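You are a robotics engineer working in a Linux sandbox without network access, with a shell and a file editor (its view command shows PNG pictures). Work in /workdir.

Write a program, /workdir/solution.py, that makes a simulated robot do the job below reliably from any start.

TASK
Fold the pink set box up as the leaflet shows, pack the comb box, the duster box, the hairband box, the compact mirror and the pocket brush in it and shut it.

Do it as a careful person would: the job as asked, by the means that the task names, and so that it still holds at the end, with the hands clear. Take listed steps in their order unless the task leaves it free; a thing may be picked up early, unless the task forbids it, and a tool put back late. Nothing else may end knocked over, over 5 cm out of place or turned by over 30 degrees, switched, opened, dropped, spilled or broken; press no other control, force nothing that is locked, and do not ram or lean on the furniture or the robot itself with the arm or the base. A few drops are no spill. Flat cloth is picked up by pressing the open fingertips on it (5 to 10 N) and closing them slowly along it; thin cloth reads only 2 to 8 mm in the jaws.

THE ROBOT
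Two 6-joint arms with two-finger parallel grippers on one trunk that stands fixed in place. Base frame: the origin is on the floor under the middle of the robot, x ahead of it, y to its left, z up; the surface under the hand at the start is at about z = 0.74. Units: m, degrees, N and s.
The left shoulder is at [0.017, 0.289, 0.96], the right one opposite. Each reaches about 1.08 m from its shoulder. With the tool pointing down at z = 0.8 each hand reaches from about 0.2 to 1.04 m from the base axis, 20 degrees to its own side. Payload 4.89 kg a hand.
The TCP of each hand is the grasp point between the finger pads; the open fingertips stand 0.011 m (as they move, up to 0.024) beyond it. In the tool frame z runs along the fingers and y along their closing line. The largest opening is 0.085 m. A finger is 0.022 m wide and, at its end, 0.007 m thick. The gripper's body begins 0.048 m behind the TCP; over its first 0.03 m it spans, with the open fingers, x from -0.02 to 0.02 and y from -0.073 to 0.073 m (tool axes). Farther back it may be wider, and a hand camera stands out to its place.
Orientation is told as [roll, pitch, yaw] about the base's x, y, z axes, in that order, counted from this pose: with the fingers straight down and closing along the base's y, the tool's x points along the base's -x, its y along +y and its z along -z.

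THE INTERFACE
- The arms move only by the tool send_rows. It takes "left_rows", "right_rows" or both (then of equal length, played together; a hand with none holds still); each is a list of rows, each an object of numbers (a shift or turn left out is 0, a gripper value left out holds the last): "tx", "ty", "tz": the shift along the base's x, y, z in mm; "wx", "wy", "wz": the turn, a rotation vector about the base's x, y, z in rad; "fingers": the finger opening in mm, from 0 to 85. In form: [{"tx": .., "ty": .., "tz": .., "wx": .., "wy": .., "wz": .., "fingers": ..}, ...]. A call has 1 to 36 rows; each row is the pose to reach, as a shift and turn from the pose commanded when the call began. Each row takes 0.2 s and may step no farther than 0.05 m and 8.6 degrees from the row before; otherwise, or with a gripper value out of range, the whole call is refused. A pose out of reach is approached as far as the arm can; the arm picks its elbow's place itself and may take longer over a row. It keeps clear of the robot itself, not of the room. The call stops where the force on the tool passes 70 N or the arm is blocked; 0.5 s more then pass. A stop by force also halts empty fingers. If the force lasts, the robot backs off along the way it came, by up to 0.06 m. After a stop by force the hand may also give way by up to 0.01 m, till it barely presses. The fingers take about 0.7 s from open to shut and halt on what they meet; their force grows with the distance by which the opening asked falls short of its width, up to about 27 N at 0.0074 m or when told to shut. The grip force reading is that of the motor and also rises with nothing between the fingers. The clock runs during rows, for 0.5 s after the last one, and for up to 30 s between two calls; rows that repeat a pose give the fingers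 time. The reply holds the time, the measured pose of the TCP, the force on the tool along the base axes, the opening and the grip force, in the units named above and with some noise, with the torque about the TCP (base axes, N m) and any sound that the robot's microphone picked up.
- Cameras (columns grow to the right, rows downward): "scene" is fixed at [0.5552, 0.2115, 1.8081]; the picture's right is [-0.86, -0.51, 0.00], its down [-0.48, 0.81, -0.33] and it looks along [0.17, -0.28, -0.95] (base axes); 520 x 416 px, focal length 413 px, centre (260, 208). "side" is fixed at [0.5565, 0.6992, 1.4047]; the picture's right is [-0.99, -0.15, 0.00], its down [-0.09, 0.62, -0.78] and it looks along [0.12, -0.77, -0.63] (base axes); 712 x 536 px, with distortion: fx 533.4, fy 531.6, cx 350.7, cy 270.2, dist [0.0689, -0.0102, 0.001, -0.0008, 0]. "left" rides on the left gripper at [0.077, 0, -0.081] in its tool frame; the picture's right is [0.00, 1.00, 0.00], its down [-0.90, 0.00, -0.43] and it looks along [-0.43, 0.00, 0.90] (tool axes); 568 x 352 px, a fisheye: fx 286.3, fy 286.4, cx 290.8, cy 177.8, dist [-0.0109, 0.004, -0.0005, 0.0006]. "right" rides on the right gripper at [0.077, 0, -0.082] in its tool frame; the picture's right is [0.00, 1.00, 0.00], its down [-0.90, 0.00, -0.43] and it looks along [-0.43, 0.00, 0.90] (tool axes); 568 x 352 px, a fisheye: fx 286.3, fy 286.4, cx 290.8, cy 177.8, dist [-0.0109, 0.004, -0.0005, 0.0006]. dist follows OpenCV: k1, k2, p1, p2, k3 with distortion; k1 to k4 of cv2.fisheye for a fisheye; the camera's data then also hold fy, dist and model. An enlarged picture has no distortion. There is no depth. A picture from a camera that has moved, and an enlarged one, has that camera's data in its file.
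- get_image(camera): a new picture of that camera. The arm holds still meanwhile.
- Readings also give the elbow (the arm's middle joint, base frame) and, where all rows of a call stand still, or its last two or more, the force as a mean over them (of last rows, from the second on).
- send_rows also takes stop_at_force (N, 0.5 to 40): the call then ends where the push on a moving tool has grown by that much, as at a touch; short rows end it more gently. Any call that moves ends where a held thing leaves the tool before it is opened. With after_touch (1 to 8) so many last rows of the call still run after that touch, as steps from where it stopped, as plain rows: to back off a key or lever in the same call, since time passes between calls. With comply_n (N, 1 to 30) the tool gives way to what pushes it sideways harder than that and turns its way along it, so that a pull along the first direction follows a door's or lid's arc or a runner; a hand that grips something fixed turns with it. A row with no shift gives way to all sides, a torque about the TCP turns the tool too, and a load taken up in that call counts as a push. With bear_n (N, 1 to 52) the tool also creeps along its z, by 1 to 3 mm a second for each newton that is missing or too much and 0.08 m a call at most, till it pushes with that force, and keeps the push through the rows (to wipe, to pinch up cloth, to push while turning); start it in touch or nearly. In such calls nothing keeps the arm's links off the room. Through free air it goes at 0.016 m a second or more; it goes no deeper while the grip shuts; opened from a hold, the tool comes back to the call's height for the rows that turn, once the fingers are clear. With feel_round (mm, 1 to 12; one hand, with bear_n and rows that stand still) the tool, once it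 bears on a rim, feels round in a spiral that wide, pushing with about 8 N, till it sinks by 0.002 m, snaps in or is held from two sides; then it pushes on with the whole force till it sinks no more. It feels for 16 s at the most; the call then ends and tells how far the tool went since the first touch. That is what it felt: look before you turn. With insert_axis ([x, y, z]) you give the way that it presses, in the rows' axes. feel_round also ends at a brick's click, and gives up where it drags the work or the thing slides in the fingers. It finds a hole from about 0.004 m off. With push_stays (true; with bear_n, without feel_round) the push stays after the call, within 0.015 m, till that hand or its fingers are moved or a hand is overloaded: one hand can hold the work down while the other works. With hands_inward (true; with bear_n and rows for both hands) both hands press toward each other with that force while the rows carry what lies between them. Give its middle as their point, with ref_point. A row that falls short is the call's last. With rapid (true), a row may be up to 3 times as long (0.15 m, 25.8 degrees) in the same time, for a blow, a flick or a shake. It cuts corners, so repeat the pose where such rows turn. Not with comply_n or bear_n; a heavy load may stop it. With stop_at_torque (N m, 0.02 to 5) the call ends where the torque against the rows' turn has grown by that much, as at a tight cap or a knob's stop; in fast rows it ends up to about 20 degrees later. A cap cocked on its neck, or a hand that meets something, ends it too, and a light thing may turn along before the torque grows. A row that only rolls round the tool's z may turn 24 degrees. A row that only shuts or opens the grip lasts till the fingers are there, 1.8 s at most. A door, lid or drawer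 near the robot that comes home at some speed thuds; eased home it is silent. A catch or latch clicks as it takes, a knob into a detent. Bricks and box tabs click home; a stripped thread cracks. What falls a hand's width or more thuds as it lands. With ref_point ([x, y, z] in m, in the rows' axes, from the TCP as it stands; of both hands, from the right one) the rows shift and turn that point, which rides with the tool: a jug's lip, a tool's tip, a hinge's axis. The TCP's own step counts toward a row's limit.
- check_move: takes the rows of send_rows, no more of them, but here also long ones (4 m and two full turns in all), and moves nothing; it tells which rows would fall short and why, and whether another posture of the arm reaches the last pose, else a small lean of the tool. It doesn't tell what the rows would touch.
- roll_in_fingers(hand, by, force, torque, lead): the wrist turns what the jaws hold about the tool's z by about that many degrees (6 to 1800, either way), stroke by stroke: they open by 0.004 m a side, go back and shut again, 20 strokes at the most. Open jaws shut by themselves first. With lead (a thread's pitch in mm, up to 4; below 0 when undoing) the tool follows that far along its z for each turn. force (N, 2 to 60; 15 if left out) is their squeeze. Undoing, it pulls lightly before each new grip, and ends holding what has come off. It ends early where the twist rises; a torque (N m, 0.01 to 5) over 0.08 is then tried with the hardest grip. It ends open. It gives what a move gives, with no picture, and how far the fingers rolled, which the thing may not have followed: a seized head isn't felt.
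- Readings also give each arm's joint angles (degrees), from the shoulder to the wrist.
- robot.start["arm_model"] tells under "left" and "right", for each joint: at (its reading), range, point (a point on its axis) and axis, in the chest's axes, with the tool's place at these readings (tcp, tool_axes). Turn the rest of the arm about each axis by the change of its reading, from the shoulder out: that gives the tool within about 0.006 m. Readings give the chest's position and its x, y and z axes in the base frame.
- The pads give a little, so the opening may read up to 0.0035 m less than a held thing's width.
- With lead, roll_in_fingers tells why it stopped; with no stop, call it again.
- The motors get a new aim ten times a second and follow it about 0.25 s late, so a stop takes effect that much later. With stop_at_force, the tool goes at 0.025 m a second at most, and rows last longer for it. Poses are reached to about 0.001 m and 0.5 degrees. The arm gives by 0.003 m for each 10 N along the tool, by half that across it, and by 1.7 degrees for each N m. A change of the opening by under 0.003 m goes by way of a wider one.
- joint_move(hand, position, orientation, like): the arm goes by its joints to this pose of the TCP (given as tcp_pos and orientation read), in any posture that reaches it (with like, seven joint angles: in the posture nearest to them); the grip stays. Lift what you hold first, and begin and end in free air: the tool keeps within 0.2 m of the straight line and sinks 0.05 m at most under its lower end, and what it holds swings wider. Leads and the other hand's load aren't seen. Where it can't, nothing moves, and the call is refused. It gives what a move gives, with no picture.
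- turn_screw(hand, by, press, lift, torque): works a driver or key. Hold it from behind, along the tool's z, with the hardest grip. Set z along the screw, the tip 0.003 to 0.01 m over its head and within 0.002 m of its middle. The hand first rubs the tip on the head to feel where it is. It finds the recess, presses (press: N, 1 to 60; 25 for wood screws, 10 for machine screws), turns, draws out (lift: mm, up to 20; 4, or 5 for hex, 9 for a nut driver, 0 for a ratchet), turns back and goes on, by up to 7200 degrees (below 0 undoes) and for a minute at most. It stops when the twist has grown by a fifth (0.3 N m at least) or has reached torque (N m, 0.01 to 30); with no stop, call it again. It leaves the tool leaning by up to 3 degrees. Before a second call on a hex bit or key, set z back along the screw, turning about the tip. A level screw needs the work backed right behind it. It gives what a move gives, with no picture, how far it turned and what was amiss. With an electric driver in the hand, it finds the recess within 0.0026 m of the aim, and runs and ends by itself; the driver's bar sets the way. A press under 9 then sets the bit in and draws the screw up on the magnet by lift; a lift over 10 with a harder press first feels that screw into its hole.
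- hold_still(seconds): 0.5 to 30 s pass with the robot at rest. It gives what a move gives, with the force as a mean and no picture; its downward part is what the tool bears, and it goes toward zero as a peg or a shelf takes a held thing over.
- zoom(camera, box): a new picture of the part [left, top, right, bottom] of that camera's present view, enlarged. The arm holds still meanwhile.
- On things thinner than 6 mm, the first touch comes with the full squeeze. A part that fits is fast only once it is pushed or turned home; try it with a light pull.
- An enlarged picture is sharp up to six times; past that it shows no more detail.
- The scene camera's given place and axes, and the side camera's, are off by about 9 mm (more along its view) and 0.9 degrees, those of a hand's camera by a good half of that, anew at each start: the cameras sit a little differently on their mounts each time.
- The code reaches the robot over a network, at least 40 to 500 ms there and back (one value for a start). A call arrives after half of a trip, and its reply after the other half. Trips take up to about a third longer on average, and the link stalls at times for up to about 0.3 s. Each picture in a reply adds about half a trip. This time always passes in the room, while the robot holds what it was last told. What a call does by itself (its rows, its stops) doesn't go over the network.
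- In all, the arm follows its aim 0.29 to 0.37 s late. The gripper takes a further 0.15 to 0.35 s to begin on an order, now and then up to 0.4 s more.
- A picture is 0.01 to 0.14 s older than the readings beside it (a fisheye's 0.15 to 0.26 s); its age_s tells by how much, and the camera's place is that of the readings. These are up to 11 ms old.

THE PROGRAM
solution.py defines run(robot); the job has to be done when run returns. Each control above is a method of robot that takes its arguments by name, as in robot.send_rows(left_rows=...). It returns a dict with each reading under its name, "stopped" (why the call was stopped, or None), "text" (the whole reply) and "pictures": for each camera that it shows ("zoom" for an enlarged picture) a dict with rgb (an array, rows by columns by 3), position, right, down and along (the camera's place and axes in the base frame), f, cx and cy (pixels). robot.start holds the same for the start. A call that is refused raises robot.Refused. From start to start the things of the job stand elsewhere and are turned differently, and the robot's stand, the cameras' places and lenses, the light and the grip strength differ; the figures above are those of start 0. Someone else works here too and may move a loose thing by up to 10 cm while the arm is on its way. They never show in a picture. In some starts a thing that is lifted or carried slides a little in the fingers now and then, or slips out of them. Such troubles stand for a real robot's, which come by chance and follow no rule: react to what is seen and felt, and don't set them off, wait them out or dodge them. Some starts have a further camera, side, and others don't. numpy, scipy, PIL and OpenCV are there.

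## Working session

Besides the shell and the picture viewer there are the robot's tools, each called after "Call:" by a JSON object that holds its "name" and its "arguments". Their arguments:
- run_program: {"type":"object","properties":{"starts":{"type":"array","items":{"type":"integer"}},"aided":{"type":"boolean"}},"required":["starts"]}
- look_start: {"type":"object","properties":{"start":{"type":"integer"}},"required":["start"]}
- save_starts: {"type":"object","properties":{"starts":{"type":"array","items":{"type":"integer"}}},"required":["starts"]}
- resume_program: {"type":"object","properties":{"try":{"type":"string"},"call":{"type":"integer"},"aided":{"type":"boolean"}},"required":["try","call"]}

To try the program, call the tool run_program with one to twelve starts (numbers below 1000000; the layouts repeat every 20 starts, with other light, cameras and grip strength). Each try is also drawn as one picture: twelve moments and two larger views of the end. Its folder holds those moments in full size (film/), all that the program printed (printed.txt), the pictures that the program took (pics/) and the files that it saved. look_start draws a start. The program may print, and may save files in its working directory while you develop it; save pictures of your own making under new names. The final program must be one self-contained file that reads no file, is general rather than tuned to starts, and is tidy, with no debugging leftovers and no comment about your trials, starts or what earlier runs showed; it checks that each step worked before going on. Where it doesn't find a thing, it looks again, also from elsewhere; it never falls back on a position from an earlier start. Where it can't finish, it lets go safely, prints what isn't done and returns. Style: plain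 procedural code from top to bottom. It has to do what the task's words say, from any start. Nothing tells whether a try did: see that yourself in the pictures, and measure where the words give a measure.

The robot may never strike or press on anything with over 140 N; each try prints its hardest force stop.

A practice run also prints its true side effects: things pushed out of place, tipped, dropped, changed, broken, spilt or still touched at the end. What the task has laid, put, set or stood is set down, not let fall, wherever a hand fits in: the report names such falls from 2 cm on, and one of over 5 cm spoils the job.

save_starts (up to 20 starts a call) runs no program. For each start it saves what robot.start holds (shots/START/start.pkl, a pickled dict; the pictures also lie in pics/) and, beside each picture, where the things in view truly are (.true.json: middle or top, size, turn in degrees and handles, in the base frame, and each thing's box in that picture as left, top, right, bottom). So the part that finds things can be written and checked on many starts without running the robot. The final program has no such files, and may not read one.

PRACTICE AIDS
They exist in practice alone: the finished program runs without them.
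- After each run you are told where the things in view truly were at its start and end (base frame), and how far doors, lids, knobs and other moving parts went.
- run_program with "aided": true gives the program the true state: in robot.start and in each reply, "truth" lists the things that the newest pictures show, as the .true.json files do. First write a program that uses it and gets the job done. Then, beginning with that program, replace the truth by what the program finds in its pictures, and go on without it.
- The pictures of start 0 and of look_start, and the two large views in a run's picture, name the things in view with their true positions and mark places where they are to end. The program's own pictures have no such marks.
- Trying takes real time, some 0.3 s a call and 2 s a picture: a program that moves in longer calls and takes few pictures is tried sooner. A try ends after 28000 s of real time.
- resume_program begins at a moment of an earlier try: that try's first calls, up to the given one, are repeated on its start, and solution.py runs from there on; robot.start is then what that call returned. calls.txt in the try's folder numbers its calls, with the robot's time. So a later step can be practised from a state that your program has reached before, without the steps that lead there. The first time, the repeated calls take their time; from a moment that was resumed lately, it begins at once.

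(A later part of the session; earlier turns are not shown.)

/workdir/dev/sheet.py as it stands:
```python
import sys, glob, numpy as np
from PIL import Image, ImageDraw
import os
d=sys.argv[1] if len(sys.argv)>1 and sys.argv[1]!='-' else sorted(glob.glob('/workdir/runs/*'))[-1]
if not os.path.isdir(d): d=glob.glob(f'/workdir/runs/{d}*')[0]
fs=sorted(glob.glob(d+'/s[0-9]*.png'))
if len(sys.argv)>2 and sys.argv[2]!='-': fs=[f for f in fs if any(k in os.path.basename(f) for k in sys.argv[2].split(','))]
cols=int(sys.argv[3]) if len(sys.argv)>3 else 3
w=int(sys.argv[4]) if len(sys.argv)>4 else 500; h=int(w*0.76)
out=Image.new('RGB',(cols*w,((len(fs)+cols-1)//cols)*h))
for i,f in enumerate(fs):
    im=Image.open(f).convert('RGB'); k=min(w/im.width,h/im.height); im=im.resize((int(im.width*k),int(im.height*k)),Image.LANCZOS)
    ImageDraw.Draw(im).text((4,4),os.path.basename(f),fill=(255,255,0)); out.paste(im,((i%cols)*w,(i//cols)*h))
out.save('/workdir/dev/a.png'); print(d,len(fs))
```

Call:
{"name": "run_program", "arguments": {"starts": [14,34,54,74,94,114,134,154], "aided": true}}

```text
start 14: the program ran to its end; ended at 358 s after 143 calls; force stops 1, the hardest at 79 N; side effects: duster box was let fall 3 cm into its place; picture: runs/031_start14/film.png
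truly, at the start (base frame, m): pink set box middle [0.641, -0.034, 0.741], turned 171.0 degrees; comb box middle [0.564, -0.443, 0.748], turned 78.0 degrees; pink set box inside top [0.641, -0.035, 0.742], turned 171.0 degrees; duster box middle [0.946, -0.357, 0.753], turned 47.0 degrees; hairband box middle [0.911, -0.478, 0.751], turned -51.0 degrees; compact mirror middle [0.588, 0.223, 0.748], turned 15.0 degrees; pocket brush middle [0.728, 0.32, 0.752], turned 104.0 degrees; pink set box right front ear middle [0.528, 0.097, 0.741], turned to -0.0 degrees (shut 90.0, open 0.0); pink set box wall top middle [0.663, 0.104, 0.741], turned to -0.0 degrees (shut 90.0, open 0.0); pink set box inner wall middle [0.667, 0.131, 0.741], turned to -0.0 degrees (shut 90.0, open 0.0); pink set box front wall middle [0.658, 0.076, 0.741], turned to -0.0 degrees (shut 90.0, open 0.0); pink set box right side middle [0.511, -0.013, 0.741], turned to 0.0 degrees (shut 90.0, open 0.0); pink set box left front ear middle [0.789, 0.056, 0.741], turned to -0.0 degrees (shut 90.0, open 0.0); pink set box right back ear middle [0.494, -0.122, 0.741], turned to 0.0 degrees (shut 90.0, open 0.0); pink set box back wall middle [0.624, -0.143, 0.741], turned to -0.0 degrees (shut 90.0, open 0.0); pink set box left side middle [0.772, -0.054, 0.741], turned to 0.0 degrees (shut 90.0, open 0.0)
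truly, at the end (base frame, m): pink set box middle [0.658, -0.016, 0.741], turned 168.0 degrees; comb box middle [0.62, -0.034, 0.75], turned 10.0 degrees; pink set box inside top [0.658, -0.018, 0.742], turned 168.0 degrees; duster box middle [0.613, -0.001, 0.755], turned 5.0 degrees; hairband box middle [0.716, 0.009, 0.753], turned 78.0 degrees; compact mirror middle [0.698, -0.063, 0.75], turned -87.0 degrees; pocket brush middle [0.616, -0.053, 0.77], turned 169.0 degrees; pink set box inner wall middle [0.68, 0.084, 0.793], turned to 75.4 degrees (shut 90.0, open 0.0); pink set box lid middle [0.616, -0.216, 0.786], turned to 33.4 degrees (shut 90.0, open 0.0); pink set box lid flap middle [0.602, -0.283, 0.852], turned to 56.6 degrees (shut 90.0, open 0.0); pink set box wall top middle [0.684, 0.105, 0.778], turned to 32.1 degrees (shut 90.0, open 0.0); pink set box right lid wing middle [0.519, -0.187, 0.805], turned to 93.5 degrees (shut 90.0, open 0.0); pink set box left lid wing middle [0.717, -0.229, 0.805], turned to 92.9 degrees (shut 90.0, open 0.0); pink set box left back ear middle [0.718, -0.122, 0.767], turned to 71.7 degrees (shut 90.0, open 0.0); pink set box back wall middle [0.635, -0.125, 0.741], turned to -0.0 degrees (shut 90.0, open 0.0); pink set box front wall middle [0.68, 0.085, 0.758], turned to 41.6 degrees (shut 90.0, open 0.0)
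truly, parts that move: pink set box right front ear turns from 90 (shut) to 0 (open) degrees: -0 at the start, -35.1 to 169.3 on the way, 91.1 at the end; pink set box wall top turns from 90 (shut) to 0 (open) degrees: -0 at the start, -0 to 58.7 on the way, 32.1 at the end; pink set box inner wall turns from 90 (shut) to 0 (open) degrees: -0 at the start, -0 to 127.5 on the way, 75.4 at the end; pink set box front wall turns from 90 (shut) to 0 (open) degrees: -0 at the start, -0 to 90.6 on the way, 41.6 at the end; pink set box right side turns from 90 (shut) to 0 (open) degrees: 0 at the start, 0 to 151.6 on the way, 89.6 at the end; pink set box left front ear turns from 90 (shut) to 0 (open) degrees: -0 at the start, -29.3 to 165.8 on the way, 91.2 at the end; pink set box right back ear turns from 90 (shut) to 0 (open) degrees: 0 at the start, -35 to 0.1 on the way, -15.2 at the end; pink set box back wall turns from 90 (shut) to 0 (open) degrees: -0 at the start, -2.7 to 0.3 on the way, -0 at the end

start 34: the program ran to its end; ended at 336 s after 142 calls; force stops 0; side effects: none; picture: runs/031_start34/film.png
truly, at the start (base frame, m): pink set box middle [0.641, -0.034, 0.741], turned 171.0 degrees; comb box middle [0.564, -0.443, 0.748], turned 78.0 degrees; pink set box inside top [0.641, -0.035, 0.742], turned 171.0 degrees; duster box middle [0.946, -0.357, 0.753], turned 47.0 degrees; hairband box middle [0.911, -0.478, 0.751], turned -51.0 degrees; compact mirror middle [0.588, 0.223, 0.748], turned 15.0 degrees; pocket brush middle [0.728, 0.32, 0.752], turned 104.0 degrees; pink set box inner wall middle [0.667, 0.131, 0.741], turned to -0.0 degrees (shut 90.0, open 0.0); pink set box wall top middle [0.663, 0.104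, 0.741], turned to -0.0 degrees (shut 90.0, open 0.0); pink set box right lid wing middle [0.485, -0.233, 0.741], turned to 0.0 degrees (shut 90.0, open 0.0); pink set box lid middle [0.607, -0.249, 0.741], turned to 0.0 degrees (shut 90.0, open 0.0); pink set box lid flap middle [0.591, -0.35, 0.741], turned to 0.0 degrees (shut 90.0, open 0.0); pink set box front wall middle [0.658, 0.076, 0.741], turned to -0.0 degrees (shut 90.0, open 0.0); pink set box right front ear middle [0.528, 0.097, 0.741], turned to -0.0 degrees (shut 90.0, open 0.0); pink set box left front ear middle [0.789, 0.056, 0.741], turned to -0.0 degrees (shut 90.0, open 0.0); pink set box back wall middle [0.624, -0.143, 0.741], turned to -0.0 degrees (shut 90.0, open 0.0)
truly, at the end (base frame, m): pink set box middle [0.648, -0.054, 0.741], turned 166.0 degrees; comb box middle [0.612, -0.041, 0.75], turned -14.0 degrees; pink set box inside top [0.648, -0.055, 0.742], turned 166.0 degrees; duster box middle [0.625, -0.001, 0.755], turned -14.0 degrees; hairband box middle [0.706, -0.031, 0.753], turned 76.0 degrees; compact mirror middle [0.687, -0.101, 0.75], turned -89.0 degrees; pocket brush middle [0.604, -0.086, 0.754], turned 167.0 degrees; pink set box wall top middle [0.68, 0.071, 0.772], turned to 31.5 degrees (shut 90.0, open 0.0); pink set box inner wall middle [0.675, 0.053, 0.79], turned to 75.7 degrees (shut 90.0, open 0.0); pink set box front wall middle [0.674, 0.05, 0.756], turned to 33.8 degrees (shut 90.0, open 0.0); pink set box left front ear middle [0.743, 0.008, 0.767], turned to 88.8 degrees (shut 90.0, open 0.0); pink set box right front ear middle [0.594, 0.045, 0.767], turned to 88.8 degrees (shut 90.0, open 0.0); pink set box left side middle [0.752, -0.079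, 0.767], turned to 88.6 degrees (shut 90.0, open 0.0); pink set box right side middle [0.545, -0.028, 0.767], turned to 89.7 degrees (shut 90.0, open 0.0); pink set box left back ear middle [0.704, -0.158, 0.767], turned to 78.8 degrees (shut 90.0, open 0.0); pink set box right back ear middle [0.55, -0.12, 0.767], turned to 78.2 degrees (shut 90.0, open 0.0)
truly, parts that move: pink set box inner wall turns from 90 (shut) to 0 (open) degrees: -0 at the start, -0 to 128.1 on the way, 75.7 at the end; pink set box wall top turns from 90 (shut) to 0 (open) degrees: -0 at the start, -0 to 58.3 on the way, 31.5 at the end; pink set box right lid wing turns from 90 (shut) to 0 (open) degrees: 0 at the start, 0 to 159.8 on the way, 92.1 at the end; pink set box lid turns from 90 (shut) to 0 (open) degrees: 0 at the start, -0.3 to 63.8 on the way, 32.9 at the end; pink set box lid flap turns from 90 (shut) to 0 (open) degrees: 0 at the start, 0 to 100.5 on the way, 52 at the end; pink set box front wall turns from 90 (shut) to 0 (open) degrees: -0 at the start, -0 to 90.6 on the way, 33.8 at the end; pink set box right front ear turns from 90 (shut) to 0 (open) degrees: -0 at the start, -34.6 to 158.1 on the way, 88.8 at the end; pink set box left front ear turns from 90 (shut) to 0 (open) degrees: -0 at the start, -27.7 to 157.5 on the way, 88.8 at the end

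start 54: the program ran to its end; ended at 326 s after 142 calls; force stops 1, the hardest at 74 N; side effects: none; picture: runs/031_start54/film.png
truly, at the start (base frame, m): pink set box middle [0.641, -0.034, 0.741], turned 171.0 degrees; comb box middle [0.564, -0.443, 0.748], turned 78.0 degrees; pink set box inside top [0.641, -0.035, 0.742], turned 171.0 degrees; duster box middle [0.946, -0.357, 0.753], turned 47.0 degrees; hairband box middle [0.911, -0.478, 0.751], turned -51.0 degrees; compact mirror middle [0.588, 0.223, 0.748], turned 15.0 degrees; pocket brush middle [0.728, 0.32, 0.752], turned 104.0 degrees; pink set box lid flap middle [0.591, -0.35, 0.741], turned to 0.0 degrees (shut 90.0, open 0.0); pink set box lid middle [0.607, -0.249, 0.741], turned to 0.0 degrees (shut 90.0, open 0.0); pink set box right front ear middle [0.528, 0.097, 0.741], turned to -0.0 degrees (shut 90.0, open 0.0); pink set box right lid wing middle [0.485, -0.233, 0.741], turned to 0.0 degrees (shut 90.0, open 0.0); pink set box wall top middle [0.663, 0.104, 0.741], turned to -0.0 degrees (shut 90.0, open 0.0); pink set box front wall middle [0.658, 0.076, 0.741], turned to -0.0 degrees (shut 90.0, open 0.0); pink set box inner wall middle [0.667, 0.131, 0.741], turned to -0.0 degrees (shut 90.0, open 0.0); pink set box right side middle [0.511, -0.013, 0.741], turned to 0.0 degrees (shut 90.0, open 0.0); pink set box left lid wing middle [0.728, -0.271, 0.741], turned to 0.0 degrees (shut 90.0, open 0.0)
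truly, at the end (base frame, m): pink set box middle [0.623, 0.068, 0.741], turned 170.0 degrees; comb box middle [0.603, 0.094, 0.75], turned 44.0 degrees; pink set box inside top [0.623, 0.067, 0.742], turned 170.0 degrees; duster box middle [0.584, 0.115, 0.755], turned 44.0 degrees; hairband box middle [0.671, 0.091, 0.753], turned 4.0 degrees; compact mirror middle [0.652, 0.038, 0.75], turned -83.0 degrees; pocket brush middle [0.611, 0.056, 0.754], turned -125.0 degrees; pink set box inner wall middle [0.644, 0.188, 0.792], turned to 64.5 degrees (shut 90.0, open 0.0); pink set box wall top middle [0.646, 0.198, 0.767], turned to 26.0 degrees (shut 90.0, open 0.0); pink set box front wall middle [0.642, 0.174, 0.753], turned to 28.1 degrees (shut 90.0, open 0.0); pink set box right front ear middle [0.547, 0.145, 0.77], turned to 130.6 degrees (shut 90.0, open 0.0); pink set box left front ear middle [0.724, 0.111, 0.769], turned to 141.7 degrees (shut 90.0, open 0.0); pink set box right back ear middle [0.527, -0.002, 0.771], turned to 84.1 degrees (shut 90.0, open 0.0); pink set box right side middle [0.515, 0.087, 0.767], turned to 80.1 degrees (shut 90.0, open 0.0); pink set box left side middle [0.731, 0.05, 0.767], turned to 82.1 degrees (shut 90.0, open 0.0); pink set box back wall middle [0.605, -0.041, 0.741], turned to -0.0 degrees (shut 90.0, open 0.0)
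truly, parts that move: pink set box lid flap turns from 90 (shut) to 0 (open) degrees: 0 at the start, 0 to 101.2 on the way, 62.5 at the end; pink set box lid turns from 90 (shut) to 0 (open) degrees: 0 at the start, -0.2 to 8.9 on the way, 3.8 at the end; pink set box right front ear turns from 90 (shut) to 0 (open) degrees: -0 at the start, -33.7 to 160.9 on the way, 130.6 at the end; pink set box right lid wing turns from 90 (shut) to 0 (open) degrees: 0 at the start, -0.9 to 155.2 on the way, 89.2 at the end; pink set box wall top turns from 90 (shut) to 0 (open) degrees: -0 at the start, -0 to 60.2 on the way, 26 at the end; pink set box front wall turns from 90 (shut) to 0 (open) degrees: -0 at the start, -0 to 90.6 on the way, 28.1 at the end; pink set box inner wall turns from 90 (shut) to 0 (open) degrees: -0 at the start, -0 to 127.3 on the way, 64.5 at the end; pink set box right side turns from 90 (shut) to 0 (open) degrees: 0 at the start, 0 to 151.3 on the way, 80.1 at the end

start 74: the program ran to its end; ended at 366 s after 142 calls; force stops 1, the hardest at 81 N; side effects: none; picture: runs/031_start74/film.png
truly, at the start (base frame, m): pink set box middle [0.641, -0.034, 0.741], turned 171.0 degrees; comb box middle [0.564, -0.443, 0.748], turned 78.0 degrees; pink set box inside top [0.641, -0.035, 0.742], turned 171.0 degrees; duster box middle [0.946, -0.357, 0.753], turned 47.0 degrees; hairband box middle [0.911, -0.478, 0.751], turned -51.0 degrees; compact mirror middle [0.588, 0.223, 0.748], turned 15.0 degrees; pocket brush middle [0.728, 0.32, 0.752], turned 104.0 degrees; pink set box right lid wing middle [0.485, -0.233, 0.741], turned to 0.0 degrees (shut 90.0, open 0.0); pink set box lid middle [0.607, -0.249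, 0.741], turned to 0.0 degrees (shut 90.0, open 0.0); pink set box lid flap middle [0.591, -0.35, 0.741], turned to 0.0 degrees (shut 90.0, open 0.0); pink set box right front ear middle [0.528, 0.097, 0.741], turned to -0.0 degrees (shut 90.0, open 0.0); pink set box inner wall middle [0.667, 0.131, 0.741], turned to -0.0 degrees (shut 90.0, open 0.0); pink set box wall top middle [0.663, 0.104, 0.741], turned to -0.0 degrees (shut 90.0, open 0.0); pink set box right back ear middle [0.494, -0.122, 0.741], turned to 0.0 degrees (shut 90.0, open 0.0); pink set box front wall middle [0.658, 0.076, 0.741], turned to -0.0 degrees (shut 90.0, open 0.0); pink set box back wall middle [0.624, -0.143, 0.741], turned to -0.0 degrees (shut 90.0, open 0.0)
truly, at the end (base frame, m): pink set box middle [0.645, -0.055, 0.741], turned 170.0 degrees; comb box middle [0.609, -0.062, 0.75], turned 3.0 degrees; pink set box inside top [0.645, -0.056, 0.742], turned 170.0 degrees; duster box middle [0.605, -0.033, 0.755], turned 3.0 degrees; hairband box middle [0.7, -0.026, 0.753], turned 80.0 degrees; compact mirror middle [0.687, -0.099, 0.75], turned -85.0 degrees; pocket brush middle [0.604, -0.095, 0.761], turned 174.0 degrees; pink set box wall top middle [0.667, 0.073, 0.771], turned to 35.3 degrees (shut 90.0, open 0.0); pink set box inner wall middle [0.664, 0.054, 0.788], turned to 75.4 degrees (shut 90.0, open 0.0); pink set box front wall middle [0.663, 0.05, 0.755], turned to 31.7 degrees (shut 90.0, open 0.0); pink set box left front ear middle [0.735, 0.013, 0.767], turned to 89.9 degrees (shut 90.0, open 0.0); pink set box right front ear middle [0.583, 0.038, 0.767], turned to 91.4 degrees (shut 90.0, open 0.0); pink set box right side middle [0.541, -0.037, 0.767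], turned to 89.6 degrees (shut 90.0, open 0.0); pink set box left side middle [0.75, -0.073, 0.767], turned to 89.0 degrees (shut 90.0, open 0.0); pink set box right back ear middle [0.553, -0.126, 0.767], turned to 82.7 degrees (shut 90.0, open 0.0); pink set box left back ear middle [0.708, -0.154, 0.767], turned to 80.1 degrees (shut 90.0, open 0.0)
truly, parts that move: pink set box right lid wing turns from 90 (shut) to 0 (open) degrees: 0 at the start, 0 to 162.8 on the way, 94.5 at the end; pink set box lid turns from 90 (shut) to 0 (open) degrees: 0 at the start, -0.2 to 94.7 on the way, 52.4 at the end; pink set box lid flap turns from 90 (shut) to 0 (open) degrees: 0 at the start, -0.1 to 106.5 on the way, 64.5 at the end; pink set box right front ear turns from 90 (shut) to 0 (open) degrees: -0 at the start, -31.4 to 160 on the way, 91.4 at the end; pink set box inner wall turns from 90 (shut) to 0 (open) degrees: -0 at the start, -0 to 127.2 on the way, 75.4 at the end; pink set box wall top turns from 90 (shut) to 0 (open) degrees: -0 at the start, -0 to 69.3 on the way, 35.3 at the end; pink set box right back ear turns from 90 (shut) to 0 (open) degrees: 0 at the start, -31.3 to 146.1 on the way, 82.7 at the end; pink set box front wall turns from 90 (shut) to 0 (open) degrees: -0 at the start, -0 to 90.6 on the way, 31.7 at the end

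start 94: the program ran to its end; ended at 354 s after 147 calls; force stops 2, the hardest at 74 N; side effects: duster box was let fall 4 cm into its place; picture: runs/031_start94/film.png
truly, at the start (base frame, m): pink set box middle [0.641, -0.034, 0.741], turned 171.0 degrees; comb box middle [0.564, -0.443, 0.748], turned 78.0 degrees; pink set box inside top [0.641, -0.035, 0.742], turned 171.0 degrees; duster box middle [0.946, -0.357, 0.753], turned 47.0 degrees; hairband box middle [0.911, -0.478, 0.751], turned -51.0 degrees; compact mirror middle [0.588, 0.223, 0.748], turned 15.0 degrees; pocket brush middle [0.728, 0.32, 0.752], turned 104.0 degrees; pink set box right front ear middle [0.528, 0.097, 0.741], turned to -0.0 degrees (shut 90.0, open 0.0); pink set box lid flap middle [0.591, -0.35, 0.741], turned to 0.0 degrees (shut 90.0, open 0.0); pink set box right lid wing middle [0.485, -0.233, 0.741], turned to 0.0 degrees (shut 90.0, open 0.0); pink set box inner wall middle [0.667, 0.131, 0.741], turned to -0.0 degrees (shut 90.0, open 0.0); pink set box lid middle [0.607, -0.249, 0.741], turned to 0.0 degrees (shut 90.0, open 0.0); pink set box wall top middle [0.663, 0.104, 0.741], turned to -0.0 degrees (shut 90.0, open 0.0); pink set box front wall middle [0.658, 0.076, 0.741], turned to -0.0 degrees (shut 90.0, open 0.0); pink set box right side middle [0.511, -0.013, 0.741], turned to 0.0 degrees (shut 90.0, open 0.0); pink set box left lid wing middle [0.728, -0.271, 0.741], turned to 0.0 degrees (shut 90.0, open 0.0)
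truly, at the end (base frame, m): pink set box middle [0.658, -0.002, 0.741], turned 169.0 degrees; comb box middle [0.623, 0.015, 0.75], turned -17.0 degrees; pink set box inside top [0.658, -0.003, 0.742], turned 169.0 degrees; duster box middle [0.623, 0.046, 0.755], turned -17.0 degrees; hairband box middle [0.714, 0.034, 0.753], turned 79.0 degrees; compact mirror middle [0.697, -0.034, 0.75], turned -83.0 degrees; pocket brush middle [0.613, -0.016, 0.762], turned 158.0 degrees; pink set box lid flap middle [0.618, -0.211, 0.899], turned to 62.9 degrees (shut 90.0, open 0.0); pink set box lid middle [0.624, -0.179, 0.811], turned to 55.1 degrees (shut 90.0, open 0.0); pink set box left lid wing middle [0.726, -0.183, 0.826], turned to 93.1 degrees (shut 90.0, open 0.0); pink set box right lid wing middle [0.527, -0.145, 0.826], turned to 92.1 degrees (shut 90.0, open 0.0); pink set box inner wall middle [0.678, 0.103, 0.797], turned to 70.5 degrees (shut 90.0, open 0.0); pink set box left back ear middle [0.727, -0.098, 0.773], turned to 92.6 degrees (shut 90.0, open 0.0); pink set box right back ear middle [0.558, -0.065, 0.773], turned to 92.1 degrees (shut 90.0, open 0.0); pink set box back wall middle [0.637, -0.111, 0.742], turned to 2.3 degrees (shut 90.0, open 0.0); pink set box wall top middle [0.681, 0.121, 0.777], turned to 26.6 degrees (shut 90.0, open 0.0)
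truly, parts that move: pink set box right front ear turns from 90 (shut) to 0 (open) degrees: -0 at the start, -27.7 to 151.6 on the way, 85.6 at the end; pink set box lid flap turns from 90 (shut) to 0 (open) degrees: 0 at the start, 0 to 113 on the way, 62.9 at the end; pink set box right lid wing turns from 90 (shut) to 0 (open) degrees: 0 at the start, -0.1 to 159.4 on the way, 92.1 at the end; pink set box inner wall turns from 90 (shut) to 0 (open) degrees: -0 at the start, -0 to 135.3 on the way, 70.5 at the end; pink set box lid turns from 90 (shut) to 0 (open) degrees: 0 at the start, -0.2 to 124.5 on the way, 55.1 at the end; pink set box wall top turns from 90 (shut) to 0 (open) degrees: -0 at the start, -0 to 55.8 on the way, 26.6 at the end; pink set box front wall turns from 90 (shut) to 0 (open) degrees: -0 at the start, -0 to 90.6 on the way, 40.8 at the end; pink set box right side turns from 90 (shut) to 0 (open) degrees: 0 at the start, 0 to 149.1 on the way, 90.6 at the end

start 114: the program ran to its end; ended at 369 s after 146 calls; force stops 0; side effects: none; picture: runs/031_start114/film.png
truly, at the start (base frame, m): pink set box middle [0.641, -0.034, 0.741], turned 171.0 degrees; comb box middle [0.564, -0.443, 0.748], turned 78.0 degrees; pink set box inside top [0.641, -0.035, 0.742], turned 171.0 degrees; duster box middle [0.946, -0.357, 0.753], turned 47.0 degrees; hairband box middle [0.911, -0.478, 0.751], turned -51.0 degrees; compact mirror middle [0.588, 0.223, 0.748], turned 15.0 degrees; pocket brush middle [0.728, 0.32, 0.752], turned 104.0 degrees; pink set box right front ear middle [0.528, 0.097, 0.741], turned to -0.0 degrees (shut 90.0, open 0.0); pink set box left lid wing middle [0.728, -0.271,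 0.741], turned to 0.0 degrees (shut 90.0, open 0.0); pink set box lid flap middle [0.591, -0.35, 0.741], turned to 0.0 degrees (shut 90.0, open 0.0); pink set box inner wall middle [0.667, 0.131, 0.741], turned to -0.0 degrees (shut 90.0, open 0.0); pink set box lid middle [0.607, -0.249, 0.741], turned to 0.0 degrees (shut 90.0, open 0.0); pink set box wall top middle [0.663, 0.104, 0.741], turned to -0.0 degrees (shut 90.0, open 0.0); pink set box front wall middle [0.658, 0.076, 0.741], turned to -0.0 degrees (shut 90.0, open 0.0); pink set box right side middle [0.511, -0.013, 0.741], turned to 0.0 degrees (shut 90.0, open 0.0); pink set box left back ear middle [0.754, -0.163, 0.741], turned to 0.0 degrees (shut 90.0, open 0.0)
truly, at the end (base frame, m): pink set box middle [0.652, -0.052, 0.741], turned 169.0 degrees; comb box middle [0.616, -0.034, 0.75], turned -10.0 degrees; pink set box inside top [0.652, -0.053, 0.742], turned 169.0 degrees; duster box middle [0.621, 0.001, 0.755], turned -10.0 degrees; hairband box middle [0.709, -0.025, 0.753], turned 79.0 degrees; compact mirror middle [0.693, -0.095, 0.75], turned -87.0 degrees; pocket brush middle [0.611, -0.089, 0.754], turned 169.0 degrees; pink set box inner wall middle [0.673, 0.057, 0.79], turned to 76.1 degrees (shut 90.0, open 0.0); pink set box wall top middle [0.676, 0.075, 0.771], turned to 31.1 degrees (shut 90.0, open 0.0); pink set box front wall middle [0.672, 0.053, 0.755], turned to 32.0 degrees (shut 90.0, open 0.0); pink set box right front ear middle [0.591, 0.045, 0.767], turned to 86.2 degrees (shut 90.0, open 0.0); pink set box left front ear middle [0.744, 0.017, 0.768], turned to 85.1 degrees (shut 90.0, open 0.0); pink set box right side middle [0.547, -0.032, 0.767], turned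 to 88.6 degrees (shut 90.0, open 0.0); pink set box left side middle [0.757, -0.072, 0.767], turned to 88.3 degrees (shut 90.0, open 0.0); pink set box right back ear middle [0.558, -0.122, 0.767], turned to 83.1 degrees (shut 90.0, open 0.0); pink set box left back ear middle [0.714, -0.155, 0.768], turned to 74.1 degrees (shut 90.0, open 0.0)
truly, parts that move: pink set box right front ear turns from 90 (shut) to 0 (open) degrees: -0 at the start, -27.7 to 151.8 on the way, 86.2 at the end; pink set box left lid wing turns from 90 (shut) to 0 (open) degrees: 0 at the start, 0 to 163.2 on the way, 94.7 at the end; pink set box lid flap turns from 90 (shut) to 0 (open) degrees: 0 at the start, 0 to 102.2 on the way, 50.4 at the end; pink set box inner wall turns from 90 (shut) to 0 (open) degrees: -0 at the start, -0 to 134.5 on the way, 76.1 at the end; pink set box lid turns from 90 (shut) to 0 (open) degrees: 0 at the start, -0.2 to 68.5 on the way, 32.8 at the end; pink set box wall top turns from 90 (shut) to 0 (open) degrees: -0 at the start, -0 to 57.1 on the way, 31.1 at the end; pink set box front wall turns from 90 (shut) to 0 (open) degrees: -0 at the start, -0.1 to 90.6 on the way, 32 at the end; pink set box right side turns from 90 (shut) to 0 (open) degrees: 0 at the start, 0 to 149.4 on the way, 88.6 at the end

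start 134: the program ran to its end; ended at 328 s after 146 calls; force stops 0; side effects: none; picture: runs/031_start134/film.png
truly, at the start (base frame, m): pink set box middle [0.641, -0.034, 0.741], turned 171.0 degrees; comb box middle [0.564, -0.443, 0.748], turned 78.0 degrees; pink set box inside top [0.641, -0.035, 0.742], turned 171.0 degrees; duster box middle [0.946, -0.357, 0.753], turned 47.0 degrees; hairband box middle [0.911, -0.478, 0.751], turned -51.0 degrees; compact mirror middle [0.588, 0.223, 0.748], turned 15.0 degrees; pocket brush middle [0.728, 0.32, 0.752], turned 104.0 degrees; pink set box right front ear middle [0.528, 0.097, 0.741], turned to -0.0 degrees (shut 90.0, open 0.0); pink set box front wall middle [0.658, 0.076, 0.741], turned to -0.0 degrees (shut 90.0, open 0.0); pink set box wall top middle [0.663, 0.104, 0.741], turned to -0.0 degrees (shut 90.0, open 0.0); pink set box lid middle [0.607, -0.249, 0.741], turned to 0.0 degrees (shut 90.0, open 0.0); pink set box right lid wing middle [0.485, -0.233, 0.741], turned to 0.0 degrees (shut 90.0, open 0.0); pink set box lid flap middle [0.591, -0.35, 0.741], turned to 0.0 degrees (shut 90.0, open 0.0); pink set box inner wall middle [0.667, 0.131, 0.741], turned to -0.0 degrees (shut 90.0, open 0.0); pink set box right side middle [0.511, -0.013, 0.741], turned to 0.0 degrees (shut 90.0, open 0.0); pink set box back wall middle [0.624, -0.143, 0.741], turned to -0.0 degrees (shut 90.0, open 0.0)
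truly, at the end (base frame, m): pink set box middle [0.624, 0.001, 0.741], turned -175.0 degrees; comb box middle [0.585, -0.001, 0.75], turned 5.0 degrees; pink set box inside top [0.624, 0.0, 0.742], turned -175.0 degrees; duster box middle [0.582, 0.043, 0.755], turned 4.0 degrees; hairband box middle [0.854, -0.333, 0.751], turned -13.0 degrees; compact mirror middle [0.707, -0.1, 0.75], turned -90.0 degrees; pocket brush middle [0.62, -0.092, 0.754], turned 169.0 degrees; pink set box wall top middle [0.612, 0.13, 0.771], turned to 32.9 degrees (shut 90.0, open 0.0); pink set box inner wall middle [0.614, 0.111, 0.789], turned to 76.3 degrees (shut 90.0, open 0.0); pink set box front wall middle [0.614, 0.107, 0.755], turned to 32.1 degrees (shut 90.0, open 0.0); pink set box right front ear middle [0.539, 0.078, 0.767], turned to 86.2 degrees (shut 90.0, open 0.0); pink set box left front ear middle [0.693, 0.092, 0.767], turned to 85.1 degrees (shut 90.0, open 0.0); pink set box right side middle [0.518, -0.009, 0.767], turned to 89.1 degrees (shut 90.0, open 0.0); pink set box left side middle [0.73, 0.01, 0.767], turned to 89.1 degrees (shut 90.0, open 0.0); pink set box left back ear middle [0.709, -0.072, 0.767], turned to 95.0 degrees (shut 90.0, open 0.0); pink set box right back ear middle [0.552, -0.098, 0.767], turned to 69.7 degrees (shut 90.0, open 0.0)
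truly, parts that move: pink set box right front ear turns from 90 (shut) to 0 (open) degrees: -0 at the start, -31.3 to 153.3 on the way, 86.2 at the end; pink set box front wall turns from 90 (shut) to 0 (open) degrees: -0 at the start, -0.3 to 90.6 on the way, 32.1 at the end; pink set box wall top turns from 90 (shut) to 0 (open) degrees: -0 at the start, -0 to 64.6 on the way, 32.9 at the end; pink set box lid turns from 90 (shut) to 0 (open) degrees: 0 at the start, -0.2 to 65.1 on the way, 33.1 at the end; pink set box right lid wing turns from 90 (shut) to 0 (open) degrees: 0 at the start, -0.1 to 162 on the way, 92.9 at the end; pink set box lid flap turns from 90 (shut) to 0 (open) degrees: 0 at the start, -0.1 to 100.1 on the way, 51.1 at the end; pink set box inner wall turns from 90 (shut) to 0 (open) degrees: -0 at the start, -0 to 136.3 on the way, 76.3 at the end; pink set box right side turns from 90 (shut) to 0 (open) degrees: 0 at the start, -0.1 to 150.6 on the way, 89.1 at the end

start 154: the program ran to its end; ended at 335 s after 146 calls; force stops 1, the hardest at 70 N; side effects: duster box was let fall 4 cm into its place; picture: runs/031_start154/film.png
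truly, at the start (base frame, m): pink set box middle [0.641, -0.034, 0.741], turned 171.0 degrees; comb box middle [0.564, -0.443, 0.748], turned 78.0 degrees; pink set box inside top [0.641, -0.035, 0.742], turned 171.0 degrees; duster box middle [0.946, -0.357, 0.753], turned 47.0 degrees; hairband box middle [0.911, -0.478, 0.751], turned -51.0 degrees; compact mirror middle [0.588, 0.223, 0.748], turned 15.0 degrees; pocket brush middle [0.728, 0.32, 0.752], turned 104.0 degrees; pink set box inner wall middle [0.667, 0.131, 0.741], turned to -0.0 degrees (shut 90.0, open 0.0); pink set box wall top middle [0.663, 0.104, 0.741], turned to -0.0 degrees (shut 90.0, open 0.0); pink set box front wall middle [0.658, 0.076, 0.741], turned to -0.0 degrees (shut 90.0, open 0.0); pink set box right front ear middle [0.528, 0.097, 0.741], turned to -0.0 degrees (shut 90.0, open 0.0); pink set box lid flap middle [0.591, -0.35, 0.741], turned to 0.0 degrees (shut 90.0, open 0.0); pink set box right lid wing middle [0.485, -0.233, 0.741], turned to 0.0 degrees (shut 90.0, open 0.0); pink set box lid middle [0.607, -0.249, 0.741], turned to 0.0 degrees (shut 90.0, open 0.0); pink set box left front ear middle [0.789, 0.056, 0.741], turned to -0.0 degrees (shut 90.0, open 0.0); pink set box right side middle [0.511, -0.013, 0.741], turned to 0.0 degrees (shut 90.0, open 0.0)
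truly, at the end (base frame, m): pink set box middle [0.643, -0.059, 0.741], turned 170.0 degrees; comb box middle [0.576, -0.529, 0.748], turned 90.0 degrees; pink set box inside top [0.642, -0.061, 0.742], turned 170.0 degrees; duster box middle [0.61, -0.036, 0.755], turned 17.0 degrees; hairband box middle [0.699, -0.014, 0.753], turned 81.0 degrees; compact mirror middle [0.684, -0.099, 0.75], turned -85.0 degrees; pocket brush middle [0.595, -0.093, 0.754], turned 171.0 degrees; pink set box wall top middle [0.664, 0.067, 0.773], turned to 38.4 degrees (shut 90.0, open 0.0); pink set box inner wall middle [0.661, 0.046, 0.788], turned to 76.8 degrees (shut 90.0, open 0.0); pink set box front wall middle [0.661, 0.045, 0.756], turned to 34.4 degrees (shut 90.0, open 0.0); pink set box left front ear middle [0.733, 0.01, 0.767], turned to 86.2 degrees (shut 90.0, open 0.0); pink set box right front ear middle [0.581, 0.036, 0.767], turned to 86.5 degrees (shut 90.0, open 0.0); pink set box left side middle [0.748, -0.077, 0.767], turned to 88.9 degrees (shut 90.0, open 0.0); pink set box right side middle [0.538, -0.041, 0.767], turned to 89.1 degrees (shut 90.0, open 0.0); pink set box left back ear middle [0.706, -0.158, 0.767], turned to 82.0 degrees (shut 90.0, open 0.0); pink set box right back ear middle [0.55, -0.132, 0.767], turned to 79.9 degrees (shut 90.0, open 0.0)
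truly, parts that move: pink set box inner wall turns from 90 (shut) to 0 (open) degrees: -0 at the start, -0 to 138 on the way, 76.8 at the end; pink set box wall top turns from 90 (shut) to 0 (open) degrees: -0 at the start, -0 to 63.7 on the way, 38.4 at the end; pink set box front wall turns from 90 (shut) to 0 (open) degrees: -0 at the start, -0.2 to 90.6 on the way, 34.4 at the end; pink set box right front ear turns from 90 (shut) to 0 (open) degrees: -0 at the start, -29.2 to 152.7 on the way, 86.5 at the end; pink set box lid flap turns from 90 (shut) to 0 (open) degrees: 0 at the start, -0.1 to 101.3 on the way, 51.8 at the end; pink set box right lid wing turns from 90 (shut) to 0 (open) degrees: 0 at the start, 0 to 160.8 on the way, 92.7 at the end; pink set box lid turns from 90 (shut) to 0 (open) degrees: 0 at the start, -0.2 to 63.1 on the way, 32.8 at the end; pink set box left front ear turns from 90 (shut) to 0 (open) degrees: -0 at the start, -27.7 to 152.3 on the way, 86.2 at the end
```

```bash
cd /workdir; for s in 34 114; do grep -A1 -E "\] t.* (arc|top|down|open|roll|latch|off|nudge)|snap ears" runs/031_start$s/log.txt | grep -v '^--' | sed -e 's/rt=[0-9]* //; s/t=[0-9.]* //; s/pink set box //g; s/left /l/g; s/right /r/g; s/front ear/fe/g; s/inner wall/iw/; s/wall top/wt/; s/front wall/fw/; s/ yaw=[0-9.]* tilt=[0-9]*//; s/[lr]back ear=[-0-9.]* //g' | paste - - | cut -c1-230 | head -19; done; ls runs/031_start34/s*rolled*; python3 dev/sheet.py 031 rolled 4 400
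```

```text
[28] snap ears	    truth: box=[ 1. -0.  1.] yaw=171.0 tillfe=89.0 rside=86.0 lside=84.5 
[31] arc l err=[-0.3  1.8  1.3] 0.2deg w=0.0 Fl=[-0.1 -0.5  0.4] Fr=[-0.3  2.1 21.5]	    truth: box=[0. 0. 1.] yaw=171.0 tiliw=48.9 wt=10.0 fw=90.5 rfe=90.7 lfe=90.7 rside=86.0 
[32] top l err=[0.3 0.9 1.3] 0.3deg w=0.0 Fl=[-0.7 -0.3  2.9] Fr=[-0.2  1.7 22.1]	    truth: box=[0. 0. 1.] yaw=171.0 tiliw=75.2 wt=13.2 fw=90.4 rfe=90.4 lfe=90.7 rside=86.0 
[33] down l err=[0.1 0.8 2.5] 0.2deg w=0.0 Fl=[-0.2 -0.6  3.4] Fr=[-0.4  2.3 23. ]	    truth: box=[0. 0. 1.] yaw=171.0 tiliw=113.4 wt=11.9 fw=89.0 rfe=89.5 lfe=89.5 rside=86.2 
[34] down l err=[0.3 2.3 3.3] 0.2deg w=0.0 Fl=[-0.4  1.6  4.6] Fr=[-1.8  0.2 22.6]	    truth: box=[0. 0. 1.] yaw=171.0 tiliw=125.9 wt=12.9 fw=90.0 lfe=89.6 rfe=89.6 lside=86.4 
[35] down l err=[-0.9  2.4  3.2] 0.4deg w=0.0 Fl=[0.4 2.9 3.4] Fr=[-1.   1.7 23.3]	    truth: box=[0. 0. 1.] yaw=171.0 tiliw=127.5 wt=32.1 fw=90.2 rfe=89.7 lfe=89.7 rside=87.3 
[36] down l err=[-0.7  2.   1.2] 0.4deg w=0.0 Fl=[0.1 2.7 2. ] Fr=[-1.5  1.5 22.8]	    truth: box=[0. 0. 1.] yaw=171.0 tiliw=127.8 wt=41.0 fw=90.4 rfe=89.9 lfe=89.9 rside=87.7 
[37] down l err=[-0.5  2.1 -0. ] 0.4deg w=0.0 Fl=[-0.1  3.6  2. ] Fr=[-0.8  1.1 23.4]	    truth: box=[0. 0. 1.] yaw=171.0 tiliw=127.9 wt=46.1 fw=90.5 rfe=89.9 lfe=89.9 rside=87.9 
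[38] open l err=[-1.1  1.8 -1.4] 0.3deg w=69.9 Fl=[-0.3  3.6  0.4] Fr=[-0.9  1.2 22.5]	    truth: box=[0. 0. 1.] yaw=171.0 tiliw=128.1 wt=42.5 fw=90.5 rfe=89.9 lfe=89.9 rside=88.1 
[39] roll l err=[-1.5  2.8  1.7] 0.5deg w=70.8 Fl=[0.8 7.7 2.8] Fr=[-1.   0.6 22.3]	    truth: box=[0. 0. 1.] yaw=171.0 tilwt=52.3 iw=127.1 fw=90.6 rfe=90.0 lfe=90.0 rside=88.3 
[41] latch 14 l err=[-1.6  3.1  2.7] 0.6deg w=72.4 Fl=[-2.9  9.5  4.3] Fr=[-0.7  0.2 22.5]	    truth: box=[0. 0. 1.] yaw=171.0 tilwt=53.4 iw=126.0 fw=90.5 rfe=90.0 lfe=90.0 rside=88.3 
[42] latch 10 l err=[-1.3  2.9  5.3] 0.4deg w=72.0 Fl=[-2.4  8.   8.7] Fr=[-0.1 -0.3 21.8]	    truth: box=[0. 0. 1.] yaw=171.0 tilwt=54.4 iw=125.1 fw=90.5 rfe=90.0 lfe=90.0 rside=88.3 
[43] latch 6 l err=[-1.3  3.   7.9] 1.1deg w=73.4 Fl=[-4.8  7.1 15.5] Fr=[ 0.2 -0.5 21.6]	    truth: box=[0. 0. 1.] yaw=171.0 tilwt=55.8 iw=123.8 fw=90.4 rfe=90.0 lfe=90.0 rside=88.3 
[44] latch 20 l err=[0.4 3.6 0.2] 1.1deg w=61.2 Fl=[ 0.4 10.7  0.6] Fr=[-0.7 -0.8 22.9] stopped in row 3 (lhand): the held thing lthe tool; the commanded pose is now the measured one	    truth: box=[ 1. -1.  1.] yaw=170.0 tilwt=55
[45] latch 4 l err=[1.2 2.3 8.1] 1.8deg w=73.2 Fl=[-2.3  8.1 17.3] Fr=[ 0.5 -0.6  1.6]	    truth: box=[ 1. -2.  1.] yaw=170.0 tilwt=58.3 iw=121.4 fw=90.3 rfe=89.8 lfe=89.8 rside=88.3 
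[46] off l err=[-12.7 -19.1 -11.2] 38.5deg w=68.2 Fl=[-0.6  0.2  1. ] Fr=[ 0.6 -0.2  1.5] stopped in row 4 (lhand): the held thing lthe tool; the commanded pose is now the measured one	    truth: box=[ 2. -7.  1.] yaw=170.0 tiliw=
[128] down r err=[ 0.7 -0.  -0.8] 0.1deg w=0.0 Fl=[-0.5  0.2 -0.9] Fr=[0.2 0.1 0.7]	    truth: box=[0. 1. 1.] yaw=166.0 tiliw=75.8 wt=31.6 fw=42.2 lside=88.7 rside=89.8 lid=32.9 
[25] nudge l err=[-1.6 -0.4  1.1] 0.1deg w=0.0 Fl=[-2.4  0.1  0.3] Fr=[ 0.3  0.6 15.4]	    truth: box=[-0.  0.  1.] yaw=171.0 tilrfe=86.3 rside=91.5 lside=87.6 
[30] nudge l err=[ 0.8 -0.6  0.7] 0.5deg w=0.0 Fl=[ 4.5 -0.3 -0.1] Fr=[ 0.   0.9 15.9]	    truth: box=[-0. -0.  1.] yaw=171.0 tillfe=85.2 lside=91.5 rside=88.3 
[32] snap ears	    truth: box=[-0. -0.  1.] yaw=171.0 tillfe=85.2 lside=88.0 rside=88.3 rfe=86.3 
[35] arc l err=[-0.3  0.3  1.1] 0.1deg w=0.0 Fl=[-0.7  0.5  0.6] Fr=[-0.3  0.2 15.4]	    truth: box=[0. 1. 1.] yaw=171.0 tiliw=59.5 wt=10.5 fw=83.4 rfe=89.0 lfe=88.9 rside=87.4 
[36] top l err=[ 0.2 -1.2  0.9] 0.1deg w=0.0 Fl=[ 1.9 -0.   2. ] Fr=[-0.9  2.5 14.8]	    truth: box=[0. 1. 1.] yaw=171.0 tiliw=83.5 wt=12.3 fw=83.1 rfe=89.0 lfe=88.9 rside=87.4 
[37] down l err=[0.2 0.2 2.5] 0.1deg w=0.0 Fl=[0.6 0.3 3.7] Fr=[ 0.3  2.1 16. ]	    truth: box=[0. 1. 1.] yaw=171.0 tiliw=113.1 wt=12.3 fw=87.8 lfe=89.4 rfe=89.4 rside=87.4 
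[38] down l err=[-0.3  0.6  1.1] 0.1deg w=0.0 Fl=[-1.2  1.3  1.8] Fr=[ 0.9  2.4 15.6]	    truth: box=[0. 1. 1.] yaw=171.0 tiliw=134.1 wt=9.4 fw=89.8 rfe=89.6 lfe=89.6 rside=88.2 
[39] down l err=[0.6 1.5 3. ] 0.3deg w=0.0 Fl=[-0.3  3.6  4.4] Fr=[-0.3  1.2 16.6]	    truth: box=[0. 1. 1.] yaw=171.0 tiliw=134.5 wt=26.1 fw=90.5 lfe=89.9 rfe=89.9 lside=88.7 
[40] down l err=[-0.   1.7  2. ] 0.5deg w=0.0 Fl=[0.8 4.8 3.7] Fr=[ 0.   2.1 15.8]	    truth: box=[0. 1. 1.] yaw=171.0 tiliw=131.8 wt=36.9 fw=90.5 rfe=89.9 lfe=89.9 rside=88.9 
[41] down l err=[-0.1  2.2  0.7] 0.5deg w=0.0 Fl=[ 1.2  5.7 -0.5] Fr=[-0.6  1.6 16.9]	    truth: box=[0. 1. 1.] yaw=171.0 tiliw=130.5 wt=42.6 fw=90.6 rfe=89.9 lfe=89.9 rside=89.0 
[42] open l err=[0.2 4.1 1. ] 0.5deg w=70.4 Fl=[1.6 2.6 0.1] Fr=[-0.1  0.6 15.7]	    truth: box=[ 0. -0.  1.] yaw=171.0 tiliw=130.6 wt=33.3 fw=90.2 lfe=89.7 rfe=89.7 lside=89.1 
[43] roll l err=[-0.4  2.6  2.5] 0.4deg w=71.2 Fl=[-2.3  5.2  4.4] Fr=[ 0.3 -1.1 15.5]	    truth: box=[ 0. -0.  1.] yaw=171.0 tilwt=51.0 iw=128.1 fw=90.6 rfe=90.0 lfe=90.0 rside=89.3 
[45] latch 14 l err=[-0.7  2.9  2.2] 0.4deg w=71.9 Fl=[-2.8  7.3  4. ] Fr=[ 0.4 -0.8 15.3]	    truth: box=[ 0. -0.  1.] yaw=171.0 tilwt=53.0 iw=126.4 fw=90.6 rfe=90.0 lfe=90.0 rside=89.4 
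[46] latch 10 l err=[-0.   2.9  5.5] 0.6deg w=71.9 Fl=[-1.3  7.6  9.1] Fr=[ 0.3 -0.8 15.5]	    truth: box=[ 0. -0.  1.] yaw=171.0 tilwt=54.1 iw=125.4 fw=90.5 rfe=90.0 lfe=90.0 rside=89.4 
[47] latch 6 l err=[-0.3  3.2  8.2] 1.2deg w=71.9 Fl=[-3.7  5.5 15. ] Fr=[ 1.  -1.  15.1]	    truth: box=[ 0. -0.  1.] yaw=171.0 tilwt=55.3 iw=124.2 fw=90.5 rfe=90.0 lfe=90.0 rside=89.4 
[48] latch 20 l err=[0.7 3.2 0. ] 1.1deg w=69.0 Fl=[ 3.1 10.6 -0.8] Fr=[-0.3 -2.4 15.9] stopped in row 3 (lhand): the held thing lthe tool; the commanded pose is now the measured one	    truth: box=[-1. -1.  1.] yaw=171.0 tilwt=55
[49] latch 4 l err=[0.4 2.1 8.7] 1.7deg w=72.6 Fl=[-1.   6.1 15.8] Fr=[-0.  -0.5  1.4]	    truth: box=[-1. -5.  1.] yaw=171.0 tilwt=57.1 iw=119.1 fw=90.1 rfe=89.7 lfe=89.7 rside=89.4 
[50] off l err=[-13.3 -19.2 -10.3] 38.6deg w=69.7 Fl=[-0.1  0.3  1.2] Fr=[-0.3 -0.1  0. ] stopped in row 4 (lhand): the held thing lthe tool; the commanded pose is now the measured one	    truth: box=[ -2. -11.   1.] yaw=171.0 til
[132] down r err=[-0.1 -0.7 -0.3] 0.1deg w=0.0 Fl=[ 0.5 -0.4  0.5] Fr=[ 0.1 -0.3 -0.1]	    truth: box=[-0.  1.  1.] yaw=170.0 tiliw=76.2 wt=31.1 fw=40.8 rside=88.7 lside=88.4 lid=32.8 
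runs/031_start34/s040_rolled.png
/workdir/runs/031_start94 1
```

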